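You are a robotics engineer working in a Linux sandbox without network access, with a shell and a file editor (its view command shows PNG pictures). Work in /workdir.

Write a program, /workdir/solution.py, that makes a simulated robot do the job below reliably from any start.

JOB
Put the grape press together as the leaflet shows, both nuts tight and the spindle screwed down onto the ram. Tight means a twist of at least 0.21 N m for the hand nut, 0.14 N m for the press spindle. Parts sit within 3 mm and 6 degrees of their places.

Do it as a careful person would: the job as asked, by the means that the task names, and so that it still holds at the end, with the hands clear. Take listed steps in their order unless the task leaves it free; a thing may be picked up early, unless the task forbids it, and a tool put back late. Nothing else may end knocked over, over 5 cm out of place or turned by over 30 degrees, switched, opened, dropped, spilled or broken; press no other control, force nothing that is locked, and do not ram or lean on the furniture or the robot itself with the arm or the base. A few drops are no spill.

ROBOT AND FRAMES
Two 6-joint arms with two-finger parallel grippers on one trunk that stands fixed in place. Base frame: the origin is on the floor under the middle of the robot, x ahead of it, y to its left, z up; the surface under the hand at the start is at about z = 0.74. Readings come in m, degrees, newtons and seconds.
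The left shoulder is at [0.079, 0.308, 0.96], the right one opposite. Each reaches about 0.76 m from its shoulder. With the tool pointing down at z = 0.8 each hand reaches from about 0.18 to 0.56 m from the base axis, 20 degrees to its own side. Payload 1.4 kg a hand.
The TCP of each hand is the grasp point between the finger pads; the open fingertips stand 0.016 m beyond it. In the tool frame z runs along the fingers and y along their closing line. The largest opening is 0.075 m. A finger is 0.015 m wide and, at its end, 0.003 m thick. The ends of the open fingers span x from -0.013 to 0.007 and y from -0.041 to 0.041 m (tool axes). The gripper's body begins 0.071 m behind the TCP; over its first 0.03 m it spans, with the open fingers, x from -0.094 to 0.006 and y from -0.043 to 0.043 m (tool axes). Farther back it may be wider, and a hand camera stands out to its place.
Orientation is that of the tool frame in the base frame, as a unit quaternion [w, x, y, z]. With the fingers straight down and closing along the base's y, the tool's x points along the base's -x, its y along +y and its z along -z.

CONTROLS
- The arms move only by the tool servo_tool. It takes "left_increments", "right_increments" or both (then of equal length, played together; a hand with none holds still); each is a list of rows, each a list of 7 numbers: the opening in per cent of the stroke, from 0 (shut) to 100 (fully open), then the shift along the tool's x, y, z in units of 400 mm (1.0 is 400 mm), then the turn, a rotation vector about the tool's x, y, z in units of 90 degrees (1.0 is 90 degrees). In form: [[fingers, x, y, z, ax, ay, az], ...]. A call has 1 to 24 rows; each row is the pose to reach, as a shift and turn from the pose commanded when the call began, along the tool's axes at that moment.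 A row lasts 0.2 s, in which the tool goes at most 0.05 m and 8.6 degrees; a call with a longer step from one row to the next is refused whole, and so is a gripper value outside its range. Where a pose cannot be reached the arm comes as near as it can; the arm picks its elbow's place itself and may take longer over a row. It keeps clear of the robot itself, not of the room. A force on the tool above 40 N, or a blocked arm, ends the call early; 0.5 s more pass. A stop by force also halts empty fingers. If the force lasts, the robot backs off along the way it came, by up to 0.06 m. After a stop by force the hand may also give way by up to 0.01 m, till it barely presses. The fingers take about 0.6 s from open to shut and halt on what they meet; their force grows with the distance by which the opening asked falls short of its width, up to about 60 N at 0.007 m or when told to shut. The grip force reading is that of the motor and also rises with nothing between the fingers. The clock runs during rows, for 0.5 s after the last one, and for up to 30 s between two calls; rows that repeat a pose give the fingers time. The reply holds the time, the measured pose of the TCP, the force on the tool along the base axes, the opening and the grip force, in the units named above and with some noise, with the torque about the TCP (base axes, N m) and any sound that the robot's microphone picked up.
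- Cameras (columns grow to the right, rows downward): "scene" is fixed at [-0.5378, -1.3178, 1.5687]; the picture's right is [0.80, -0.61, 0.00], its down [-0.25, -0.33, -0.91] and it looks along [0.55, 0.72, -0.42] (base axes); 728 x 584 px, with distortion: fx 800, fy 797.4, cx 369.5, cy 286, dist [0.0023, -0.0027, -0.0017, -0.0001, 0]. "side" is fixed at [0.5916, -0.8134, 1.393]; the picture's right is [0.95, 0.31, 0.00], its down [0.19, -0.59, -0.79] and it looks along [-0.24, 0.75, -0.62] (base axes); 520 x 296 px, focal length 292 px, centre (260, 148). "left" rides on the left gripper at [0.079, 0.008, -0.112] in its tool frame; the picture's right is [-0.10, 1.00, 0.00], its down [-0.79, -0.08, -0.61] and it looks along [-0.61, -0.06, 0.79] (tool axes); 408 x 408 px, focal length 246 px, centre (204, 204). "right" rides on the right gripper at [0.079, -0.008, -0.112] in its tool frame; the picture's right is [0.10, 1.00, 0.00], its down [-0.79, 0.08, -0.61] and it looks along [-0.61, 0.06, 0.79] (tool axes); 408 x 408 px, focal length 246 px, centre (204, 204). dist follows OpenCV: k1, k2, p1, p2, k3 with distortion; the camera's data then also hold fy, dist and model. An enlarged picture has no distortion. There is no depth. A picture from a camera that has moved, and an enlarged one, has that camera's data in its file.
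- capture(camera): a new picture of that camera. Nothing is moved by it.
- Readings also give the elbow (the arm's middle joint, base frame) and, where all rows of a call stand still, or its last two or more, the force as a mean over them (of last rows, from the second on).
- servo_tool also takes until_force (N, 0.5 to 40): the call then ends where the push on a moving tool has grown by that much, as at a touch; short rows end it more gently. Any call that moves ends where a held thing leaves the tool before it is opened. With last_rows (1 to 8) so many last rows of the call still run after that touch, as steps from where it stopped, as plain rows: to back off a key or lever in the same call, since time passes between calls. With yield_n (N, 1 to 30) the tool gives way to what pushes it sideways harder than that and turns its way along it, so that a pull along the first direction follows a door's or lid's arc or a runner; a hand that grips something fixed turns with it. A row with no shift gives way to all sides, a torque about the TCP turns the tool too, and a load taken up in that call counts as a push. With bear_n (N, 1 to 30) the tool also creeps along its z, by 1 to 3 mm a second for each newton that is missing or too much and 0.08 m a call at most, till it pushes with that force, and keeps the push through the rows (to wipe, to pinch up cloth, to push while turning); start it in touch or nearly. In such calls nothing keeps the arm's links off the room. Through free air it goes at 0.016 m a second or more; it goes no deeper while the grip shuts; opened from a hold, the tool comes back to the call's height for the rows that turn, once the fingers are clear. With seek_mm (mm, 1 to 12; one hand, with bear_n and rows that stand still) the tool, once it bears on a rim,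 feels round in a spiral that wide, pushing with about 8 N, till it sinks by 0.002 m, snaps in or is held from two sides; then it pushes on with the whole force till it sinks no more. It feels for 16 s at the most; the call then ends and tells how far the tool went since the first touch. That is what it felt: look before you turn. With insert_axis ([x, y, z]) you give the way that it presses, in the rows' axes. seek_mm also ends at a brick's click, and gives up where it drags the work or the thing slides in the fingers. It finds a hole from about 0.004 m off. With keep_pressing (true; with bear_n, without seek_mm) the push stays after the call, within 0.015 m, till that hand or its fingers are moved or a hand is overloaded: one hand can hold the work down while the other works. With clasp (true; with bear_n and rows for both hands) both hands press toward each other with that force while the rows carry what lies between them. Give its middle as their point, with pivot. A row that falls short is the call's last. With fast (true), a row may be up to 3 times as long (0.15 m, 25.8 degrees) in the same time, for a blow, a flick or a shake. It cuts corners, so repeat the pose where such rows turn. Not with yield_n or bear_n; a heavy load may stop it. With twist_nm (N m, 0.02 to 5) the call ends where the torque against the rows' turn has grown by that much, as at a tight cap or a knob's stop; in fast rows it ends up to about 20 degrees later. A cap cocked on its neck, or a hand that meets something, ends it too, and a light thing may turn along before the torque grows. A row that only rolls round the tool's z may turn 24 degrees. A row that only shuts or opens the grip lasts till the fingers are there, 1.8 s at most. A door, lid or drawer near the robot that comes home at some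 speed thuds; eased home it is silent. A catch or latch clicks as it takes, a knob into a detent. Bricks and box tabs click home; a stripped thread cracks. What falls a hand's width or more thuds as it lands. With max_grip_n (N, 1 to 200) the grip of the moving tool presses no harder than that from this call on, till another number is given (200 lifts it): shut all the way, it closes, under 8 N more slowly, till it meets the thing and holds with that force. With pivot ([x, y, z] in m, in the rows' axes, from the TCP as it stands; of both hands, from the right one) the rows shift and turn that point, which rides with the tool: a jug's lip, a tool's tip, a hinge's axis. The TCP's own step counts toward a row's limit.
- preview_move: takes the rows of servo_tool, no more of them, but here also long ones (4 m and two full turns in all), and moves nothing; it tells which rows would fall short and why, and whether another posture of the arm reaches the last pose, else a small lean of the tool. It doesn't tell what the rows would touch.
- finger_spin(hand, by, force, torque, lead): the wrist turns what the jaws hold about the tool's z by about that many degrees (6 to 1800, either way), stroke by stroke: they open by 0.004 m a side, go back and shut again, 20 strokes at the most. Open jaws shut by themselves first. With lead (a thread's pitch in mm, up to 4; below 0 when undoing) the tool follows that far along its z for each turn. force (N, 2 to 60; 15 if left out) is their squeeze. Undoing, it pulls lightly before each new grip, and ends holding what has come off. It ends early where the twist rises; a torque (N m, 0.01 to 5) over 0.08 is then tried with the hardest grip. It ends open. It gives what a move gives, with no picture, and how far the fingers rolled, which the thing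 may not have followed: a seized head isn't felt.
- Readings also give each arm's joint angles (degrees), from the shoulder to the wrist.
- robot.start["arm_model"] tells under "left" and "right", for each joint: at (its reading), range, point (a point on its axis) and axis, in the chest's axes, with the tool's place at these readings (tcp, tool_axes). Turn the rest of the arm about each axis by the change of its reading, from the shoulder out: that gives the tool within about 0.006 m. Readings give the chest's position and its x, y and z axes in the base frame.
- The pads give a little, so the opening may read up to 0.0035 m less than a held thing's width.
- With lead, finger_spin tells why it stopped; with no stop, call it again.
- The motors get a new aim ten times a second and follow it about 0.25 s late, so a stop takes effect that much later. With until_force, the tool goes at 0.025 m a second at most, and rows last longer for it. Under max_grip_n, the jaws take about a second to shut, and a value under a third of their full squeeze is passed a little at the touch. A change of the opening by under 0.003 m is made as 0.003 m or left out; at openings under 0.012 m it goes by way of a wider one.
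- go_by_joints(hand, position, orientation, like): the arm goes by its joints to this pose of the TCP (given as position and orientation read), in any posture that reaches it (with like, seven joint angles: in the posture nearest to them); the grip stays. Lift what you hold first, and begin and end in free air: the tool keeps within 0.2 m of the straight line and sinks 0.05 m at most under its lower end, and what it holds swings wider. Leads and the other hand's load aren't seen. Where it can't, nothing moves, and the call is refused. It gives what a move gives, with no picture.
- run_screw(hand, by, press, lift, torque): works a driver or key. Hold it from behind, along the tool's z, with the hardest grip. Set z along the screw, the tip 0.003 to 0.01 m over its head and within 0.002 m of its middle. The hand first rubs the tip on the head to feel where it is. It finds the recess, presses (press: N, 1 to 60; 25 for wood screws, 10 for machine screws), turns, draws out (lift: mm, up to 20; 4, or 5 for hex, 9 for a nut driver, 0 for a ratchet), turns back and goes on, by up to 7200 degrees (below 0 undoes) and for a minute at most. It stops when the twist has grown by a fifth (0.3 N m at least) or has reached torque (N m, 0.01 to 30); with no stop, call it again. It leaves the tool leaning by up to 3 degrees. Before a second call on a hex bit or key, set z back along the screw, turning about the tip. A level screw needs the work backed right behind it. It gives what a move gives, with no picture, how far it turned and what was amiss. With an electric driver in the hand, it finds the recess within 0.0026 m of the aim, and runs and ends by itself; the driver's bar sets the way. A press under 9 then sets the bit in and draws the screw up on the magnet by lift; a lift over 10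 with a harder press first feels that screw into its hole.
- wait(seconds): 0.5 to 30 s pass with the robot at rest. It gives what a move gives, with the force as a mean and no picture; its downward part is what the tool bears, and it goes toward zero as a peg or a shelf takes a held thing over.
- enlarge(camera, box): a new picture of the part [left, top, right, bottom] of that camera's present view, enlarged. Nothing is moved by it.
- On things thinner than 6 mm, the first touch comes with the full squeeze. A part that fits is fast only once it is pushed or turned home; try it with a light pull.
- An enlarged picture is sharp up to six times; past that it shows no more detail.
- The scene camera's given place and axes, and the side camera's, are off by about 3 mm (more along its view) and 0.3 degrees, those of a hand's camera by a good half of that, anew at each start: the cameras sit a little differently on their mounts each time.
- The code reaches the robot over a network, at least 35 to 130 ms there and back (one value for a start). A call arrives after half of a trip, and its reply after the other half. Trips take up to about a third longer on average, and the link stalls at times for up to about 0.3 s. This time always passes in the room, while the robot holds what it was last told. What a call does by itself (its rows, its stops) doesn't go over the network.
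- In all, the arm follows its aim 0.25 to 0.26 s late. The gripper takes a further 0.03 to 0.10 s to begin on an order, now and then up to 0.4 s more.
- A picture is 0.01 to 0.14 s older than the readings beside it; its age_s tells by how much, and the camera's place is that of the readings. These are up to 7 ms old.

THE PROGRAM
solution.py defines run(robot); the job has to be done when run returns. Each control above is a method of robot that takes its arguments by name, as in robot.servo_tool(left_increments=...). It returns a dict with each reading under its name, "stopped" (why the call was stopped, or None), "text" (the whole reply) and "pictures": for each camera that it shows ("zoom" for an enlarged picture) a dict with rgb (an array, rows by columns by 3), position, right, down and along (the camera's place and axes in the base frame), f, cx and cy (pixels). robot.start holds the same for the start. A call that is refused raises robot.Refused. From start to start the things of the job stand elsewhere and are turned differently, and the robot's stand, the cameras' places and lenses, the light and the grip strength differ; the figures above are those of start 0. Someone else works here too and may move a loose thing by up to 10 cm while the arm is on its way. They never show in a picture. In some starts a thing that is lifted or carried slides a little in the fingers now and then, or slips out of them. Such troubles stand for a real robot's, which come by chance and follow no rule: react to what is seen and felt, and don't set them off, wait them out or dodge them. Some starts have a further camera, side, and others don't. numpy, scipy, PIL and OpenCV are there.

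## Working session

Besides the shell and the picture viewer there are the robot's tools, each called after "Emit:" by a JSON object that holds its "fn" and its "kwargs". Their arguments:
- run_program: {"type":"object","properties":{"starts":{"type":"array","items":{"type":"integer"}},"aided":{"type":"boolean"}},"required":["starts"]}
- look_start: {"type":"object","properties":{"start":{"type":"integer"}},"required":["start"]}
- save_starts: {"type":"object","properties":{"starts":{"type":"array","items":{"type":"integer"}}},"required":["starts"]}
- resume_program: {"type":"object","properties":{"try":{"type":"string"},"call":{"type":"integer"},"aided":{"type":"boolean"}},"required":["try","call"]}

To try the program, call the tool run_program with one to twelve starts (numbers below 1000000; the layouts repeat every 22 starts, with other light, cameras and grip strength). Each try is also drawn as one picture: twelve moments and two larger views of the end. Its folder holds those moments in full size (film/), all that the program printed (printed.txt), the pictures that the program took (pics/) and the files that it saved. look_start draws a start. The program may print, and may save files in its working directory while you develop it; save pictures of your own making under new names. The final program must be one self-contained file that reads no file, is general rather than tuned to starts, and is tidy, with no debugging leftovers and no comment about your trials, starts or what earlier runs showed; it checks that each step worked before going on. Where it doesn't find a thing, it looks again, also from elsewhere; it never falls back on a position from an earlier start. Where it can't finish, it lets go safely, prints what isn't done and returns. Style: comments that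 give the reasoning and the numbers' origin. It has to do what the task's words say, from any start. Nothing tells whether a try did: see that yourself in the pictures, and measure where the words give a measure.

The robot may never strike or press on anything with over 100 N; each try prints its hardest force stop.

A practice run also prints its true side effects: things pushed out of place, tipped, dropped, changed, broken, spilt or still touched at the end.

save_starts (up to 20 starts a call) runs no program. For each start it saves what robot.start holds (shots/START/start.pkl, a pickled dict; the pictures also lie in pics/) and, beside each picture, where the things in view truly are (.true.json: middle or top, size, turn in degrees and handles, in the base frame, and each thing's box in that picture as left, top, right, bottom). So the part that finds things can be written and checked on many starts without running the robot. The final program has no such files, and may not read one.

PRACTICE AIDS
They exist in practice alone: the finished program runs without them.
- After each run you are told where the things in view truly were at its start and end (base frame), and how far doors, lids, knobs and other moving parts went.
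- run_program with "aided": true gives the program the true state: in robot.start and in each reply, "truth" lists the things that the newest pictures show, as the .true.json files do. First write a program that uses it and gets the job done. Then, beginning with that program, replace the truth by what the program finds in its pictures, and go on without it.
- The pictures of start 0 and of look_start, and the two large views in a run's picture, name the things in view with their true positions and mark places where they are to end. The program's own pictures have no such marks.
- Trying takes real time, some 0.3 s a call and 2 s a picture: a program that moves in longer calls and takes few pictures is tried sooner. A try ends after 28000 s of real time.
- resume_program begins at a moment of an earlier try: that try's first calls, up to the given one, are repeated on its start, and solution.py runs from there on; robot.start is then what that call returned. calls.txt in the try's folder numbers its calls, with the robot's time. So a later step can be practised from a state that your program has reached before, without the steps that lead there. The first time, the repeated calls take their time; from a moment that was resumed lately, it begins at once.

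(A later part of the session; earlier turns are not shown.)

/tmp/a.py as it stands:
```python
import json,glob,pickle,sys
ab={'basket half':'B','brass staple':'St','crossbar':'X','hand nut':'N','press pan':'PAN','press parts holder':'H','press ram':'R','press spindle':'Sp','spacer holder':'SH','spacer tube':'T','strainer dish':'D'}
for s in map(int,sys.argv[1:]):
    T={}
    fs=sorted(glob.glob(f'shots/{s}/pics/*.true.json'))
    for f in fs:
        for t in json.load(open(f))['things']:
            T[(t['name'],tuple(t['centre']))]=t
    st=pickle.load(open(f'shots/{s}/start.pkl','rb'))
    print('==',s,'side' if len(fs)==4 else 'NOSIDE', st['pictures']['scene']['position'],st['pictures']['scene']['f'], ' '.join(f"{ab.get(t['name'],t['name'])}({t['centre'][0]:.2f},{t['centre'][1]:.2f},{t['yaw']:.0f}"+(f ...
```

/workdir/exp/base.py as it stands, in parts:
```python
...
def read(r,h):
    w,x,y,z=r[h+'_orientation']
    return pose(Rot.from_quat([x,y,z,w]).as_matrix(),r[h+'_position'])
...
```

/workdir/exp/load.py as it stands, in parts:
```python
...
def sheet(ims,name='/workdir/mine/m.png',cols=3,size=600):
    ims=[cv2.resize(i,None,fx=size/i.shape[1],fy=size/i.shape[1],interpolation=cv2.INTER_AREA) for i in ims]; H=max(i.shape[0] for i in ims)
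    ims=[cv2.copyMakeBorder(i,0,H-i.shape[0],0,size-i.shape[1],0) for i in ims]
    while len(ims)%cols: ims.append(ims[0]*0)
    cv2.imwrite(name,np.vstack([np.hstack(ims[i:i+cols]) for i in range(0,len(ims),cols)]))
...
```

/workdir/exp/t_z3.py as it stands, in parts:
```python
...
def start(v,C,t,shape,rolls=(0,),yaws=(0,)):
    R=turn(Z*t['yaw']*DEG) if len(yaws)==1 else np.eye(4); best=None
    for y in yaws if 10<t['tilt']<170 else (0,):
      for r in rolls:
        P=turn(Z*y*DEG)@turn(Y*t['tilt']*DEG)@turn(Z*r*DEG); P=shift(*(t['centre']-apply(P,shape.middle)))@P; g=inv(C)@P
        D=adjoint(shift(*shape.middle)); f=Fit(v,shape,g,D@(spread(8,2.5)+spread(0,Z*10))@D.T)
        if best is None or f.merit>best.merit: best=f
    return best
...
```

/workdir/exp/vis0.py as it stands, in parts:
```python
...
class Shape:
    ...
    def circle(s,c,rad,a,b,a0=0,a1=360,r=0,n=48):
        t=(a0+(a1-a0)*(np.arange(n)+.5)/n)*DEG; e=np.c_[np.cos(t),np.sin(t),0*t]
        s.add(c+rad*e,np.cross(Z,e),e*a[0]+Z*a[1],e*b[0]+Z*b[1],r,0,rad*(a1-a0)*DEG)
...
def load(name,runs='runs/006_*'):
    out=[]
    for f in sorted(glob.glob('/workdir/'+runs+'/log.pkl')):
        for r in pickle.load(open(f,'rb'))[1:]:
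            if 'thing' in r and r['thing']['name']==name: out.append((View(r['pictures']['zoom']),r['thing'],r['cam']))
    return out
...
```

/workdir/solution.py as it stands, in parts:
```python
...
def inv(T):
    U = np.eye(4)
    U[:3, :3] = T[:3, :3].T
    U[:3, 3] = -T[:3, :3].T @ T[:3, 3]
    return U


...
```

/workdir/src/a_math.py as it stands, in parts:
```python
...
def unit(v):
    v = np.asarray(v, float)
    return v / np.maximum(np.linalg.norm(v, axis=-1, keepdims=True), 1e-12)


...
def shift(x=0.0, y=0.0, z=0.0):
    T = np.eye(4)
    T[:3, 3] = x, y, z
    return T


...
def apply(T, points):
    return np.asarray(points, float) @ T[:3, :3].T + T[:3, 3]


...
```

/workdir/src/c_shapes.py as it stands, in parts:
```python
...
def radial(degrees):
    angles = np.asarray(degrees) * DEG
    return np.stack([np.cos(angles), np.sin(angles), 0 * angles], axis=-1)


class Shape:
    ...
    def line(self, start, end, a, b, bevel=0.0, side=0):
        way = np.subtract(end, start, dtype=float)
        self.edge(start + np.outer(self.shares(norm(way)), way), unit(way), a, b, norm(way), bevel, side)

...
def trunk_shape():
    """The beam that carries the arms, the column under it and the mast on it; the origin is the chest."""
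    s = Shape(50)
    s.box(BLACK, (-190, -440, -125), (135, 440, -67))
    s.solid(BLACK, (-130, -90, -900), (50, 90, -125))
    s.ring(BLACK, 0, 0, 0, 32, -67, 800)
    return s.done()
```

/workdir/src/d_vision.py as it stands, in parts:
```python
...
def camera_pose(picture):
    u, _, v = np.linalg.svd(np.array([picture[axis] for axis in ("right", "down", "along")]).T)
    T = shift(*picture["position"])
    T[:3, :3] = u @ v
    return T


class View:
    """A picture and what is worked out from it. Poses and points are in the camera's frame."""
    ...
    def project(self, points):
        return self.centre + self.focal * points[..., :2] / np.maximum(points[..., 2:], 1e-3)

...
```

View /workdir/start0/pics/000_scene.png

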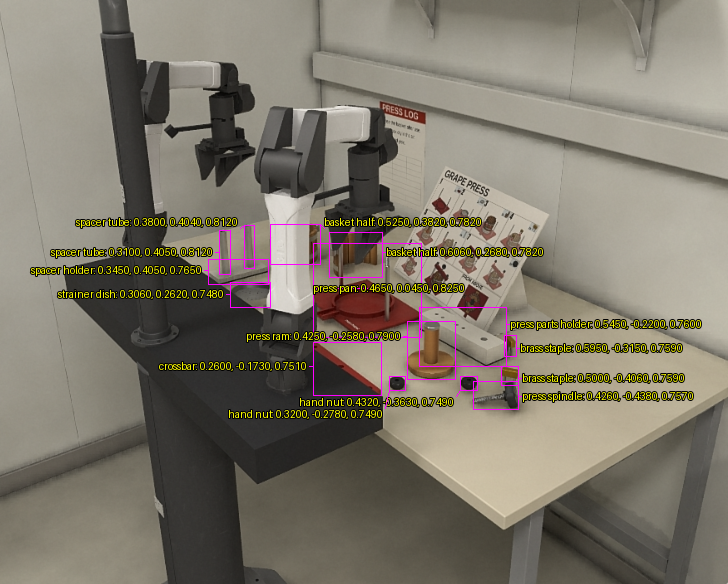

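View /workdir/start0/pics/000_side.png

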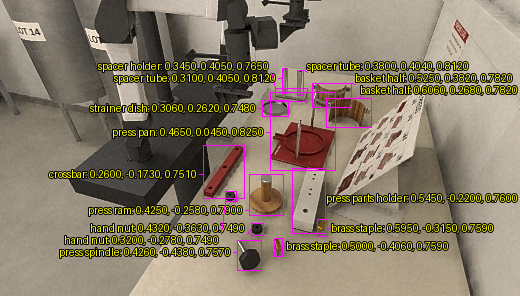

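```bash
cd /workdir; export OMP_NUM_THREADS=1 OPENBLAS_NUM_THREADS=1; cat > exp/t_trunk.py <<'E'
exec(open('/workdir/exp/load.py').read())
ims=[]
for s in (0,15):
  st=pickle.load(open(f'/workdir/shots/{s}/start.pkl','rb'))
  for c in ('scene','side'):
    if c not in st['pictures']: continue
    p=st['pictures'][c]; v=View.of(p); sh=trunk_shape(); T=inv(camera_pose(p))@shift(*st['chest position'])
    im=cv2.resize(np.clip(v.rgb*1.6,0,255).astype('u1')[...,::-1],None,fx=2,fy=2)
    lo,hi=sh.low[0],sh.high[0]
    C=np.array(list(itertools.product(*zip(lo,hi))))
    for a,b in itertools.combinations(C,2):
        if (a!=b).sum()==1: cv2.line(im,*[tuple((v.project(apply(T,x))*2).astype(int)) for x in(a,b)],(0,255,0),1)
    for z in np.arange(-.06,.6,.05):
        for a in range(0,360,30): cv2.circle(im,tuple((v.project(apply(T,radial(a)*.032+Z*z))*2).astype(int)),2,(0,0,255),-1)
    ims.append(im)
sheet(ims,cols=2,size=800)
E
python3 exp/t_trunk.py; python3 /tmp/a.py $(seq 0 19) | cut -c1-420 | sed 's/\[.*\] [0-9.]* //'
```

```text
== 0 side B(0.53,0.38,-82) B(0.61,0.27,91) St(0.50,-0.41,-59) St(0.59,-0.32,69) X(0.26,-0.17,88) N(0.32,-0.28,-118) N(0.43,-0.36,-130) PAN(0.47,0.04,-95) H(0.55,-0.22,-90) R(0.42,-0.26,-30) Sp(0.43,-0.44,75,t73,z0.757) SH(0.34,0.41,-91) T(0.31,0.41,-91) T(0.38,0.40,-91) D(0.31,0.26,113)
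== 1 side B(0.48,0.41,89) B(0.53,0.53,-124) St(0.23,-0.05,-56) St(0.42,-0.12,179) X(0.42,-0.29,107) N(0.62,-0.07,60) N(0.66,0.08,-88) PAN(0.41,0.19,-80) H(0.55,-0.07,-90) R(0.36,-0.04,86) Sp(0.56,-0.23,77,t73,z0.757) SH(0.32,0.60,-112) T(0.29,0.61,-112) T(0.35,0.59,-112) D(0.30,0.42,-88)
== 2 side B(0.61,0.45,-78) B(0.66,0.58,94) St(0.60,-0.23,170,t90) St(0.70,-0.06,-62) X(0.33,0.00,-100) N(0.37,-0.21,53) N(0.67,-0.04,150) PAN(0.55,0.17,174) H(0.58,-0.09,-82) R(0.44,-0.02,-171) Sp(0.45,-0.24,-140,t73,z0.757) SH(0.40,0.57,-111) T(0.37,0.58,-111) T(0.44,0.56,-111) D(0.40,0.40,86)
== 3 side B(0.63,0.35,114) B(0.64,0.53,-143) St(0.58,-0.33,93) St(0.63,0.23,-98) X(0.33,0.10,74) N(0.31,-0.10,-55) N(0.36,-0.17,170) PAN(0.50,0.13,-90) R(0.49,-0.07,-92) Sp(0.55,-0.20,35,t180,z0.781) SH(0.38,0.48,-113) T(0.34,0.50,-113) T(0.41,0.47,-113) D(0.39,0.33,-80)
== 4 side B(0.54,0.24,87) B(0.59,0.38,93) St(0.52,-0.02,-127) St(0.53,0.16,179) X(0.41,-0.43,101) N(0.28,-0.30,-114) N(0.63,-0.29,136) PAN(0.36,0.02,-108) H(0.55,-0.22,-90) R(0.41,-0.22,-75) Sp(0.64,0.04,91,t73,z0.757) SH(0.34,0.45,-78) T(0.31,0.45,-78) T(0.38,0.46,-78) D(0.32,0.30,-84)
== 5 side B(0.62,0.57,-96) B(0.74,0.27,-1) St(0.40,-0.30,42) St(0.57,-0.30,-80) X(0.37,-0.05,89) N(0.53,-0.20,28) N(0.67,-0.30,-72) PAN(0.57,0.15,-91) H(0.65,-0.12,-90) R(0.49,-0.09,-48) Sp(0.52,-0.40,33,t73,z0.757) SH(0.41,0.56,-89) T(0.37,0.56,-89) T(0.44,0.56,-89) D(0.50,0.40,-25)
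== 6 side B(0.55,0.46,85) B(0.57,0.62,127) St(0.37,-0.26,-19) St(0.50,-0.24,-116) X(0.27,-0.09,-86) N(0.43,-0.15,-55) N(0.49,0.02,30) PAN(0.48,0.23,-86) R(0.38,-0.02,81) Sp(0.57,-0.21,-126,z0.781) SH(0.32,0.57,-88) T(0.29,0.56,-88) T(0.36,0.57,-88) D(0.31,0.45,169)
== 7 side B(0.27,0.53,-91) B(0.46,0.28,-112) St(0.41,-0.34,150) St(0.54,-0.02,38) X(0.25,-0.25,-71) N(0.35,-0.39,44) N(0.40,-0.46,103) PAN(0.34,0.06,9) H(0.49,-0.22,-90) R(0.39,-0.18,106) Sp(0.56,-0.28,-130,t73,z0.757) SH(0.29,0.41,-97) T(0.26,0.42,-97) T(0.32,0.41,-97) D(0.27,0.29,-171)
== 8 side B(0.34,0.65,84) B(0.50,0.39,-99) St(0.46,0.01,-66) St(0.46,-0.32,85) X(0.26,-0.18,-92) N(0.20,-0.07,-13) N(0.46,-0.36,92) PAN(0.46,0.18,-90) H(0.49,-0.12,-90) R(0.27,0.11,124) Sp(0.38,-0.06,33,t73,z0.757) SH(0.35,0.51,-77) T(0.31,0.50,-77) T(0.38,0.52,-77) D(0.26,0.34,-80)
== 9 side B(0.49,0.41,91) B(0.50,0.60,-12) St(0.46,0.04,18) St(0.60,-0.14,-27) X(0.31,0.15,-90) N(0.29,-0.28,141) N(0.53,0.09,-2) PAN(0.49,0.25,0) H(0.55,-0.07,-90) R(0.41,-0.10,50) Sp(0.62,0.09,129,t73,z0.757) SH(0.34,0.57,-88) T(0.31,0.56,-88) T(0.38,0.57,-88) D(0.28,0.41,74)
== 10 side B(0.49,0.30,98) B(0.62,0.46,93) St(0.38,-0.28,-160) St(0.59,-0.26,14) X(0.22,-0.18,91) N(0.21,-0.35,160) N(0.38,-0.36,-125) PAN(0.39,0.10,165) H(0.49,-0.17,-90) R(0.33,-0.20,11) Sp(0.43,-0.24,-86,t73,z0.757) SH(0.31,0.47,-76) T(0.28,0.46,-76) T(0.35,0.48,-76) D(0.28,0.34,-86)
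== 11 side B(0.46,0.55,-156) B(0.51,0.31,81) St(0.51,-0.35,6) St(0.55,-0.13,-43) X(0.25,-0.23,-66) N(0.35,-0.23,-10) N(0.41,-0.23,93) PAN(0.39,0.11,-79) H(0.49,-0.17,-90) R(0.40,-0.13,-10) Sp(0.33,-0.41,38,t73,z0.757) SH(0.31,0.49,-86) T(0.28,0.49,-86) T(0.35,0.50,-86) D(0.28,0.34,153)
== 12 side B(0.43,0.33,73) B(0.47,0.50,-17) St(0.28,-0.20,179) St(0.31,-0.23,18) X(0.20,-0.19,98) N(0.21,0.12,71) N(0.37,-0.17,158) press leaflet(0.67,0.20,-86) PAN(0.41,0.13,8) H(0.45,-0.12,-90) R(0.37,-0.34,178) Sp(0.55,-0.11,112,t73,z0.757) SH(0.24,0.56,-70) T(0.21,0.55,-70) T(0.27,0.57,-70) D(0.23,0.38,-171)
== 13 side B(0.53,0.27,81) B(0.56,0.40,-110) St(0.25,-0.09,149) St(0.60,-0.14,-42) X(0.28,-0.34,-96) N(0.33,-0.15,-137) N(0.36,-0.47,-141) PAN(0.44,0.02,-172) H(0.55,-0.27,-90) R(0.38,-0.29,1) Sp(0.71,-0.39,-32,t73,z0.757) SH(0.32,0.39,-115) T(0.28,0.40,-115) T(0.35,0.37,-115) D(0.32,0.23,69)
== 14 side B(0.64,0.15,-177) B(0.66,0.36,-102) St(0.29,-0.24,161) St(0.46,-0.47,-134) X(0.36,-0.38,-92) N(0.65,-0.53,92) N(0.68,-0.34,-8) PAN(0.43,-0.10,-1) H(0.59,-0.32,-90) R(0.45,-0.30,-175) Sp(0.67,-0.06,-16,t73,z0.757) SH(0.40,0.29,-114) T(0.37,0.31,-114) T(0.43,0.28,-114) D(0.37,0.15,110)
== 15 side B(0.17,0.81,0) B(0.26,0.64,-77) St(0.49,0.11,-39) St(0.56,0.11,-87) X(0.36,0.11,-69) N(0.55,0.42,-125) N(0.57,0.05,-38) press leaflet(0.53,0.68,-41) PAN(0.26,0.35,-140) H(0.54,0.30,-45) R(0.45,0.22,138) Sp(0.40,0.53,96,t73,z0.757) T(-0.08,0.57,-21) T(-0.05,0.63,-21) D(0.09,0.50,132)
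== 16 side B(0.46,0.45,-146) B(0.47,0.24,81) St(0.23,-0.33,14) St(0.34,-0.44,25) X(0.22,-0.12,100) N(0.40,-0.35,-108) N(0.61,-0.13,146) PAN(0.47,0.05,-11) H(0.49,-0.22,-90) R(0.37,-0.16,100) Sp(0.32,-0.34,42,t73,z0.757) SH(0.27,0.43,-101) T(0.24,0.44,-101) T(0.30,0.42,-101) D(0.27,0.29,-103)
== 17 side B(0.46,0.46,90) B(0.48,0.37,98) St(0.20,-0.11,93) St(0.59,-0.03,44) X(0.37,-0.33,85) N(0.45,-0.31,160) N(0.71,-0.15,69) PAN(0.37,0.15,-86) H(0.49,-0.12,-90) R(0.35,-0.11,-86) Sp(0.25,-0.09,46,t73,z0.757) SH(0.40,0.56,-106) T(0.36,0.57,-106) T(0.43,0.55,-106) D(0.28,0.42,107)
== 18 side B(0.46,0.36,97) B(0.48,0.26,91) St(0.22,-0.17,144) St(0.59,-0.32,147) X(0.24,-0.38,-94) N(0.34,-0.36,63) N(0.36,-0.27,60) PAN(0.41,0.06,-160) H(0.49,-0.22,-90) R(0.36,-0.17,163) Sp(0.42,-0.48,31,t73,z0.757) SH(0.42,0.49,-96) T(0.38,0.49,-96) T(0.45,0.48,-96) D(0.28,0.30,-177)
== 19 side B(0.51,0.19,88) B(0.66,0.34,171) St(0.31,-0.12,139) St(0.56,-0.42,0) X(0.34,-0.46,-77) N(0.46,-0.39,-150) N(0.55,-0.46,-58) PAN(0.48,-0.02,-92) H(0.55,-0.29,-89) R(0.32,-0.23,-146) Sp(0.50,-0.30,-2,t73,z0.756) SH(0.37,0.41,-105) T(0.33,0.42,-105) T(0.40,0.40,-105) D(0.32,0.23,-119)
```

View /workdir/mine/m.png

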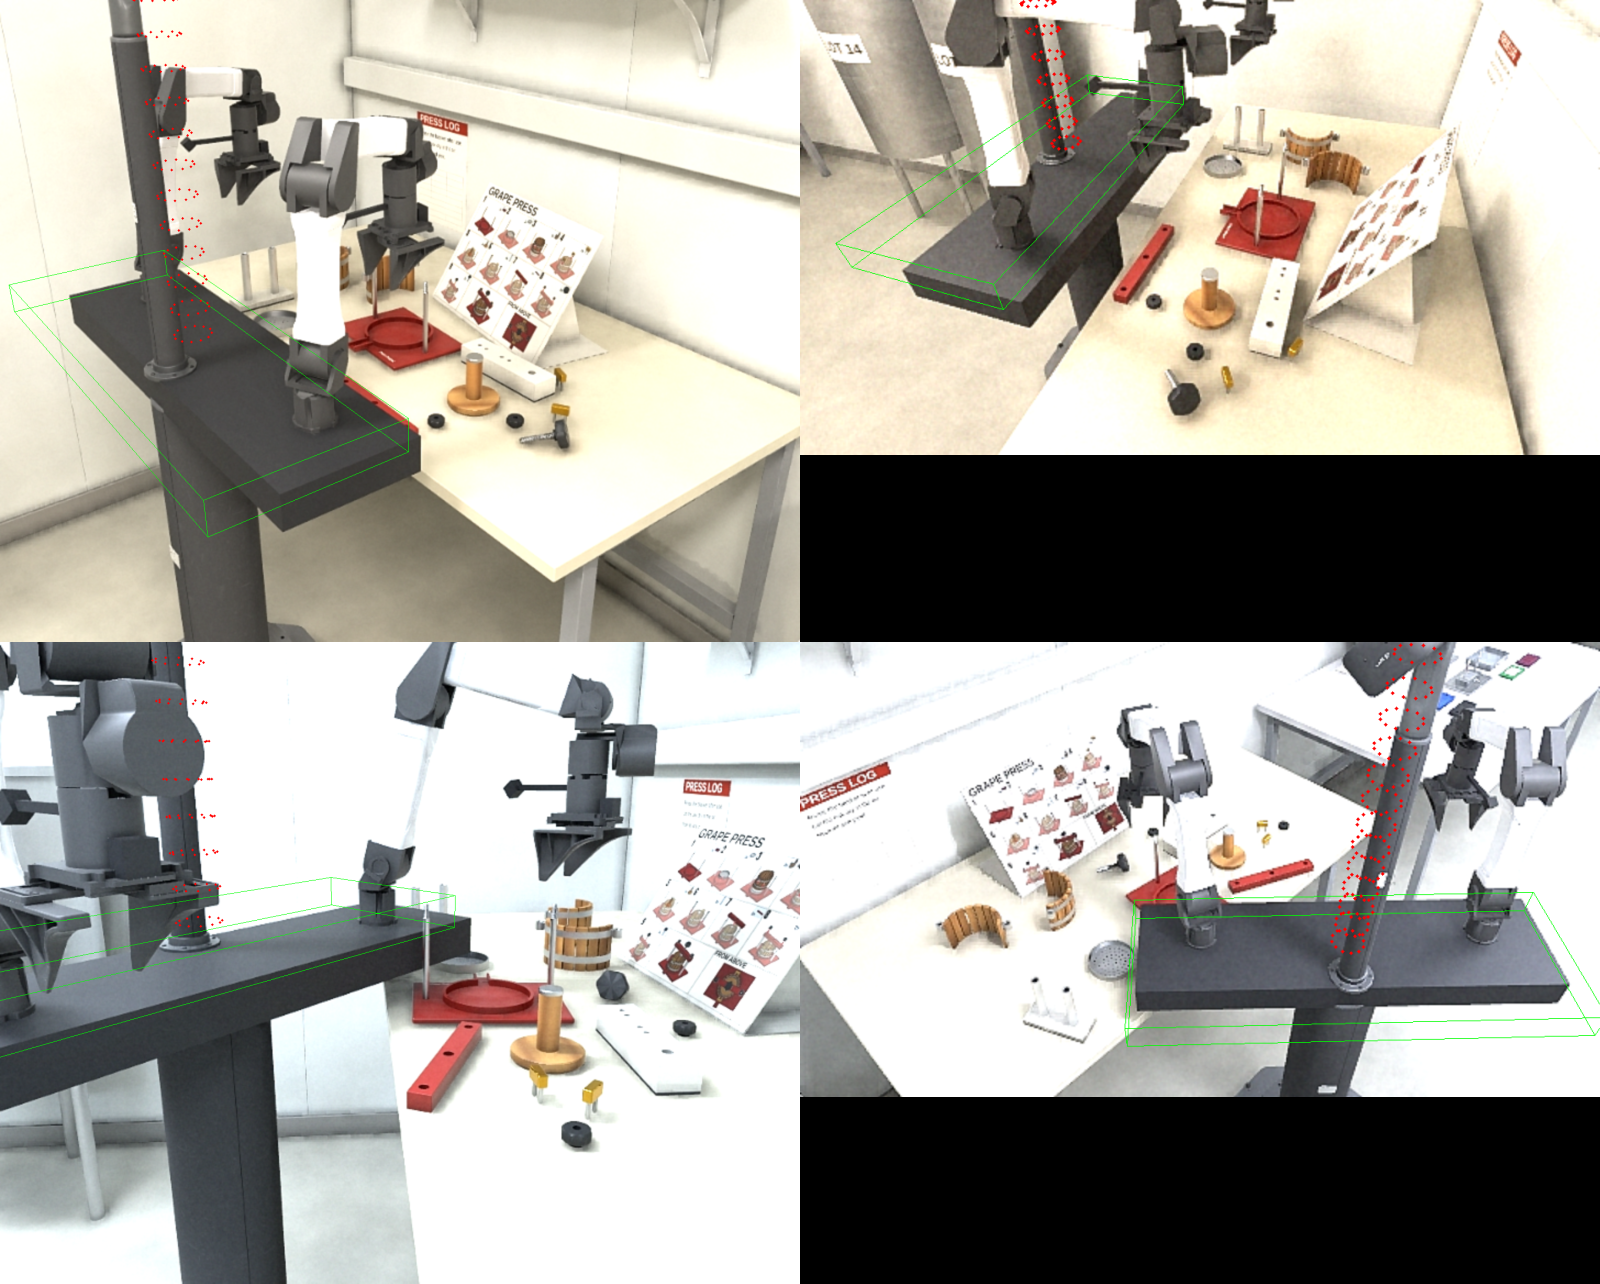

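```bash
cd /workdir; export OMP_NUM_THREADS=1 OPENBLAS_NUM_THREADS=1; cat > exp/t_trunk2.py <<'E'
exec(open('/workdir/exp/load.py').read())
P={(s,c):pickle.load(open(f'/workdir/shots/{s}/start.pkl','rb'))['pictures'][c] for s in(0,15) for c in('scene','side')}
off={(0,'scene'):(0,0),(0,'side'):(800,0),(15,'scene'):(0,642),(15,'side'):(800,642)}
def tri(*obs):
    A=np.zeros((3,3));b=np.zeros(3)
    for k,u in obs:
        p=P[k]; v=View.of(p); T=camera_pose(p); u=(np.array(u)-off[k])*v.size[0]/800
        d=unit(T[:3,:3]@np.r_[(u-v.centre)/v.focal,1]); M=np.eye(3)-np.outer(d,d); A+=M; b+=M@T[:3,3]
    return (np.linalg.solve(A,b)-[0,0,.96])*1000
a,b,c,d=off
print('back right top',tri((a,(283,494)),(b,(903,269)),(d,(1567,985))))
print('front right top',tri((a,(421,432)),(b,(1031,300)),(d,(1522,900))))
print('front right bottom',tri((a,(421,468)),(b,(1031,327))))
print('back left top',tri((a,(70,296)),(d,(1137,992))))
print('front left top',tri((c,(470,920)),(d,(1140,902))))
print('mast',tri((a,(170,368)),(b,(1055,157)),(d,(1351,975)),(c,(190,942))))
print('base r',tri((a,(316,423)),(b,(1013,240)),(d,(1480,935))))
for s in range(20): print(pickle.load(open(f'/workdir/shots/{s}/start.pkl','rb'))['chest position'],end=' ')
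E
python3 exp/t_trunk2.py
```

```text
back right top [ -78.16 -430.88 -110.88]
front right top [ 167.11 -428.94 -110.6 ]
front right bottom [ 166.83 -428.97 -172.01]
back left top [ -79.64  426.   -112.67]
front left top [ 171.    432.31 -106.97]
mast [ -46.4     1.92 -106.72]
base r [  55.9  -303.86 -110.34]
[0.0, -0.0, 0.96] [0.0, -0.0001, 0.9601] [0.0001, -0.0, 0.96] [-0.0, -0.0001, 0.96] [-0.0001, 0.0001, 0.9601] [-0.0, 0.0, 0.9598] [0.0001, 0.0, 0.96] [-0.0, -0.0001, 0.9599] [-0.0001, 0.0001, 0.96] [-0.0, -0.0, 0.96] [-0.0001, 0.0, 0.96] [0.0001, -0.0, 0.96] [-0.0, -0.0001, 0.9601] [0.0001, -0.0001, 0.9599] [-0.0001, 0.0, 0.9599] [-0.0001, -0.0002, 0.9599] [0.0, -0.0, 0.96] [0.0001, -0.0001, 0.96] [-0.0, -0.0, 0.9598] [0.0, -0.0, 0.96] 
```

```bash
cd /workdir; cat exp/t1.py; cat runs/014_start0/printed.txt | head -40; python3 - <<'E'
import json,glob
print(json.dumps(json.load(open(glob.glob('/workdir/shots/0/pics/*side.true.json')[0])))[:1500])
E
```

```text
def run(robot):
    robot=Spy(robot)
    a=Arm(robot,'right'); l=Arm(robot,'left')
    def truth(name,near,cam='right'):
        r=robot.capture(camera=cam); t=r['truth']; t=t['things'] if isinstance(t,dict) else t
        c=[x for x in t if x['name']==name]
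        return min(c,key=lambda x:norm(np.array(x['centre'])-near))
    def go(T,n=1,**k):
        free=k.pop('free',True); p=line(a,T,n); s=a.follow(p,**k); e=gap(a.read,T); n=len(robot.log)
        if free: a.settle(p[-1])
        f=gap(a.read,T); say('go',s,e[:3]/MM,len(robot.log)-n,f[:3]/MM,f[3:]/DEG)
    l.follow([l.joints(T_([.2,.5,1.05],50))])
    tilt=15
    go(T_([.32,-.278,.86],0,tilt))
    n=truth('hand nut',[.32,-.278,.749])
    # offset of the true tool from the read one, by where the nut is in the picture
    r=robot.capture(camera='right')['pictures']['right']; g=r['rgb'].astype(float).mean(2)
    d=np.array(n['centre'])+[0,0,.004]-r['position']; uv=np.array([r['cx']+r['f']*(d@r['right'])/(d@r['along']),r['cy']+r['f']*(d@r['down'])/(d@r['along'])])
    k,lab,st,ce=cv2.connectedComponentsWithStats((g<60).astype('u1')); i=min((i for i in range(1,k) if 200<st[i,4]<3000),key=lambda i:norm(ce[i]-uv))
    ray=r['along']+r['right']*(ce[i][0]+.5-r['cx'])/r['f']+r['down']*(ce[i][1]+.5-r['cy'])/r['f']; p=r['position']+ray*(.753-r['position'][2])/ray[2]; say('nut read at',p*1000)
    a.fingers(.06)
    go(T_([p[0],p[1],.79],0,tilt)); go(T_([p[0]+.002,p[1],.75],0,tilt),8,free=False,pace=.2)
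    z=a.read[2,3]; say('touch',z); go(T_([p[0]+.002,p[1],z+.003],0,tilt))
    a.fingers(0); say('open',a.opening)
    go(T_([p[0],p[1],.96],0,tilt),3)
    pan=truth('press pan',[.465,.045,.8],'side'); P=placed(*pan['centre'][:2],.74,pan['yaw']*DEG); rod=apply(P,[.1,.014,.17]); say('rod',rod*1000)
    T=T_(rod+[0,0,.04],60,tilt); go(T)
    for h in(.016,.012):
        n=truth('hand nut',rod,'side'); say(n['centre'],n['tilt'],n['yaw']); T=shift(*(rod+[0,0,h]-n['centre']))@a.read; go(T)
    robot.enlarge(camera='right',box=[130,120,270,260])
    T=shift(0,0,-.021)@T; go(T,7,free=False,pace=.1)
    n=truth('hand nut',rod,'side'); say('pressed',n['centre'],n['tilt'],n['yaw'])
    c=np.array(n['centre'])-0; T0=a.read.copy(); c=T0[:3,3]+[0,0,0]
    for k in range(10):
        z=a.read[2,3]
        path=[a.joints(shift(0,0,z-T0[2,3]-.002-.0005*i/12)@turn(-Z*i*8*DEG,c)@T0) for i in range(1,13)]
        s=a.follow(path,free=False); n=truth('hand nut',rod,'side')
        say('turned',s,n['centre'],n['tilt'],n['yaw'],gap(a.read,a.tool(path[-1]))*[1e3,1e3,1e3,57,57,57],a.torque,a.opening,)
        a.relax(); a.fingers(.045); z=a.read[2,3]
        path=[a.joints(shift(0,0,z-T0[2,3])@turn(-Z*i*8*DEG,c)@T0) for i in range(11,-1,-1)]
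        a.follow(path); n=truth('hand nut',rod,'side'); say('  back',n['centre'],n['tilt'],n['yaw'],gap(a.read,a.tool(path[-1]))*[1e3,1e3,1e3,57,57,57]); a.fingers(0)
    robot.enlarge(camera='right',box=[130,120,270,260])
    say(a.sag/DEG,a.play/DEG)
    pickle.dump(robot.log,open('log.pkl','wb'))
{"time_s": 0.0, "things": [{"name": "press pan", "centre": [0.465, 0.045, 0.825], "size": [0.244, 0.208, 0.17], "yaw": -95.0, "tilt": 0, "foot_top_z": [0.74, 0.91], "box": [270, 92, 335, 170]}, {"name": "strainer dish", "centre": [0.306, 0.262, 0.748], "size": [0.11, 0.11, 0.017], "yaw": 113.0, "tilt": 0, "foot_top_z": [0.74, 0.757], "box": [262, 100, 288, 116]}, {"name": "basket half", "centre": [0.606, 0.268, 0.782], "size": [0.063, 0.17, 0.085], "yaw": 91.0, "tilt": 0, "foot_top_z": [0.74, 0.825], "box": [326, 98, 371, 127]}, {"name": "basket half", "centre": [0.525, 0.382, 0.782], "size": [0.063, 0.17, 0.085], "yaw": -82.0, "tilt": 0, "foot_top_z": [0.74, 0.825], "box": [312, 83, 351, 107]}, {"name": "brass staple", "centre": [0.595, -0.315, 0.759], "size": [0.032, 0.012, 0.038], "yaw": 69.0, "tilt": 0, "foot_top_z": [0.74, 0.778], "box": [317, 219, 327, 236]}, {"name": "spacer tube", "centre": [0.31, 0.405, 0.812], "size": [0.019, 0.019, 0.113], "yaw": -91.0, "tilt": 0, "foot_top_z": [0.756, 0.869], "box": [282, 68, 287, 93]}, {"name": "brass staple", "centre": [0.5, -0.406, 0.759], "size": [0.032, 0.012, 0.038], "yaw": -59.0, "tilt": 0, "foot_top_z": [0.74, 0.778], "box": [274, 238, 282, 256]}, {"name": "spacer tube", "centre": [0.38, 0.404, 0.812], "size": [0.019, 0.019, 0.113], "yaw": -91.0, "tilt": 0, "foot_top_z": [0.756, 0.869], "box": [297, 70, 303, 95]}, {"name": "press ram", "centre": [0.425, -0.258, 0.79], "size": [0.098, 0.098, 0.1], "yaw": -30.0, "tilt": 0, "
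```

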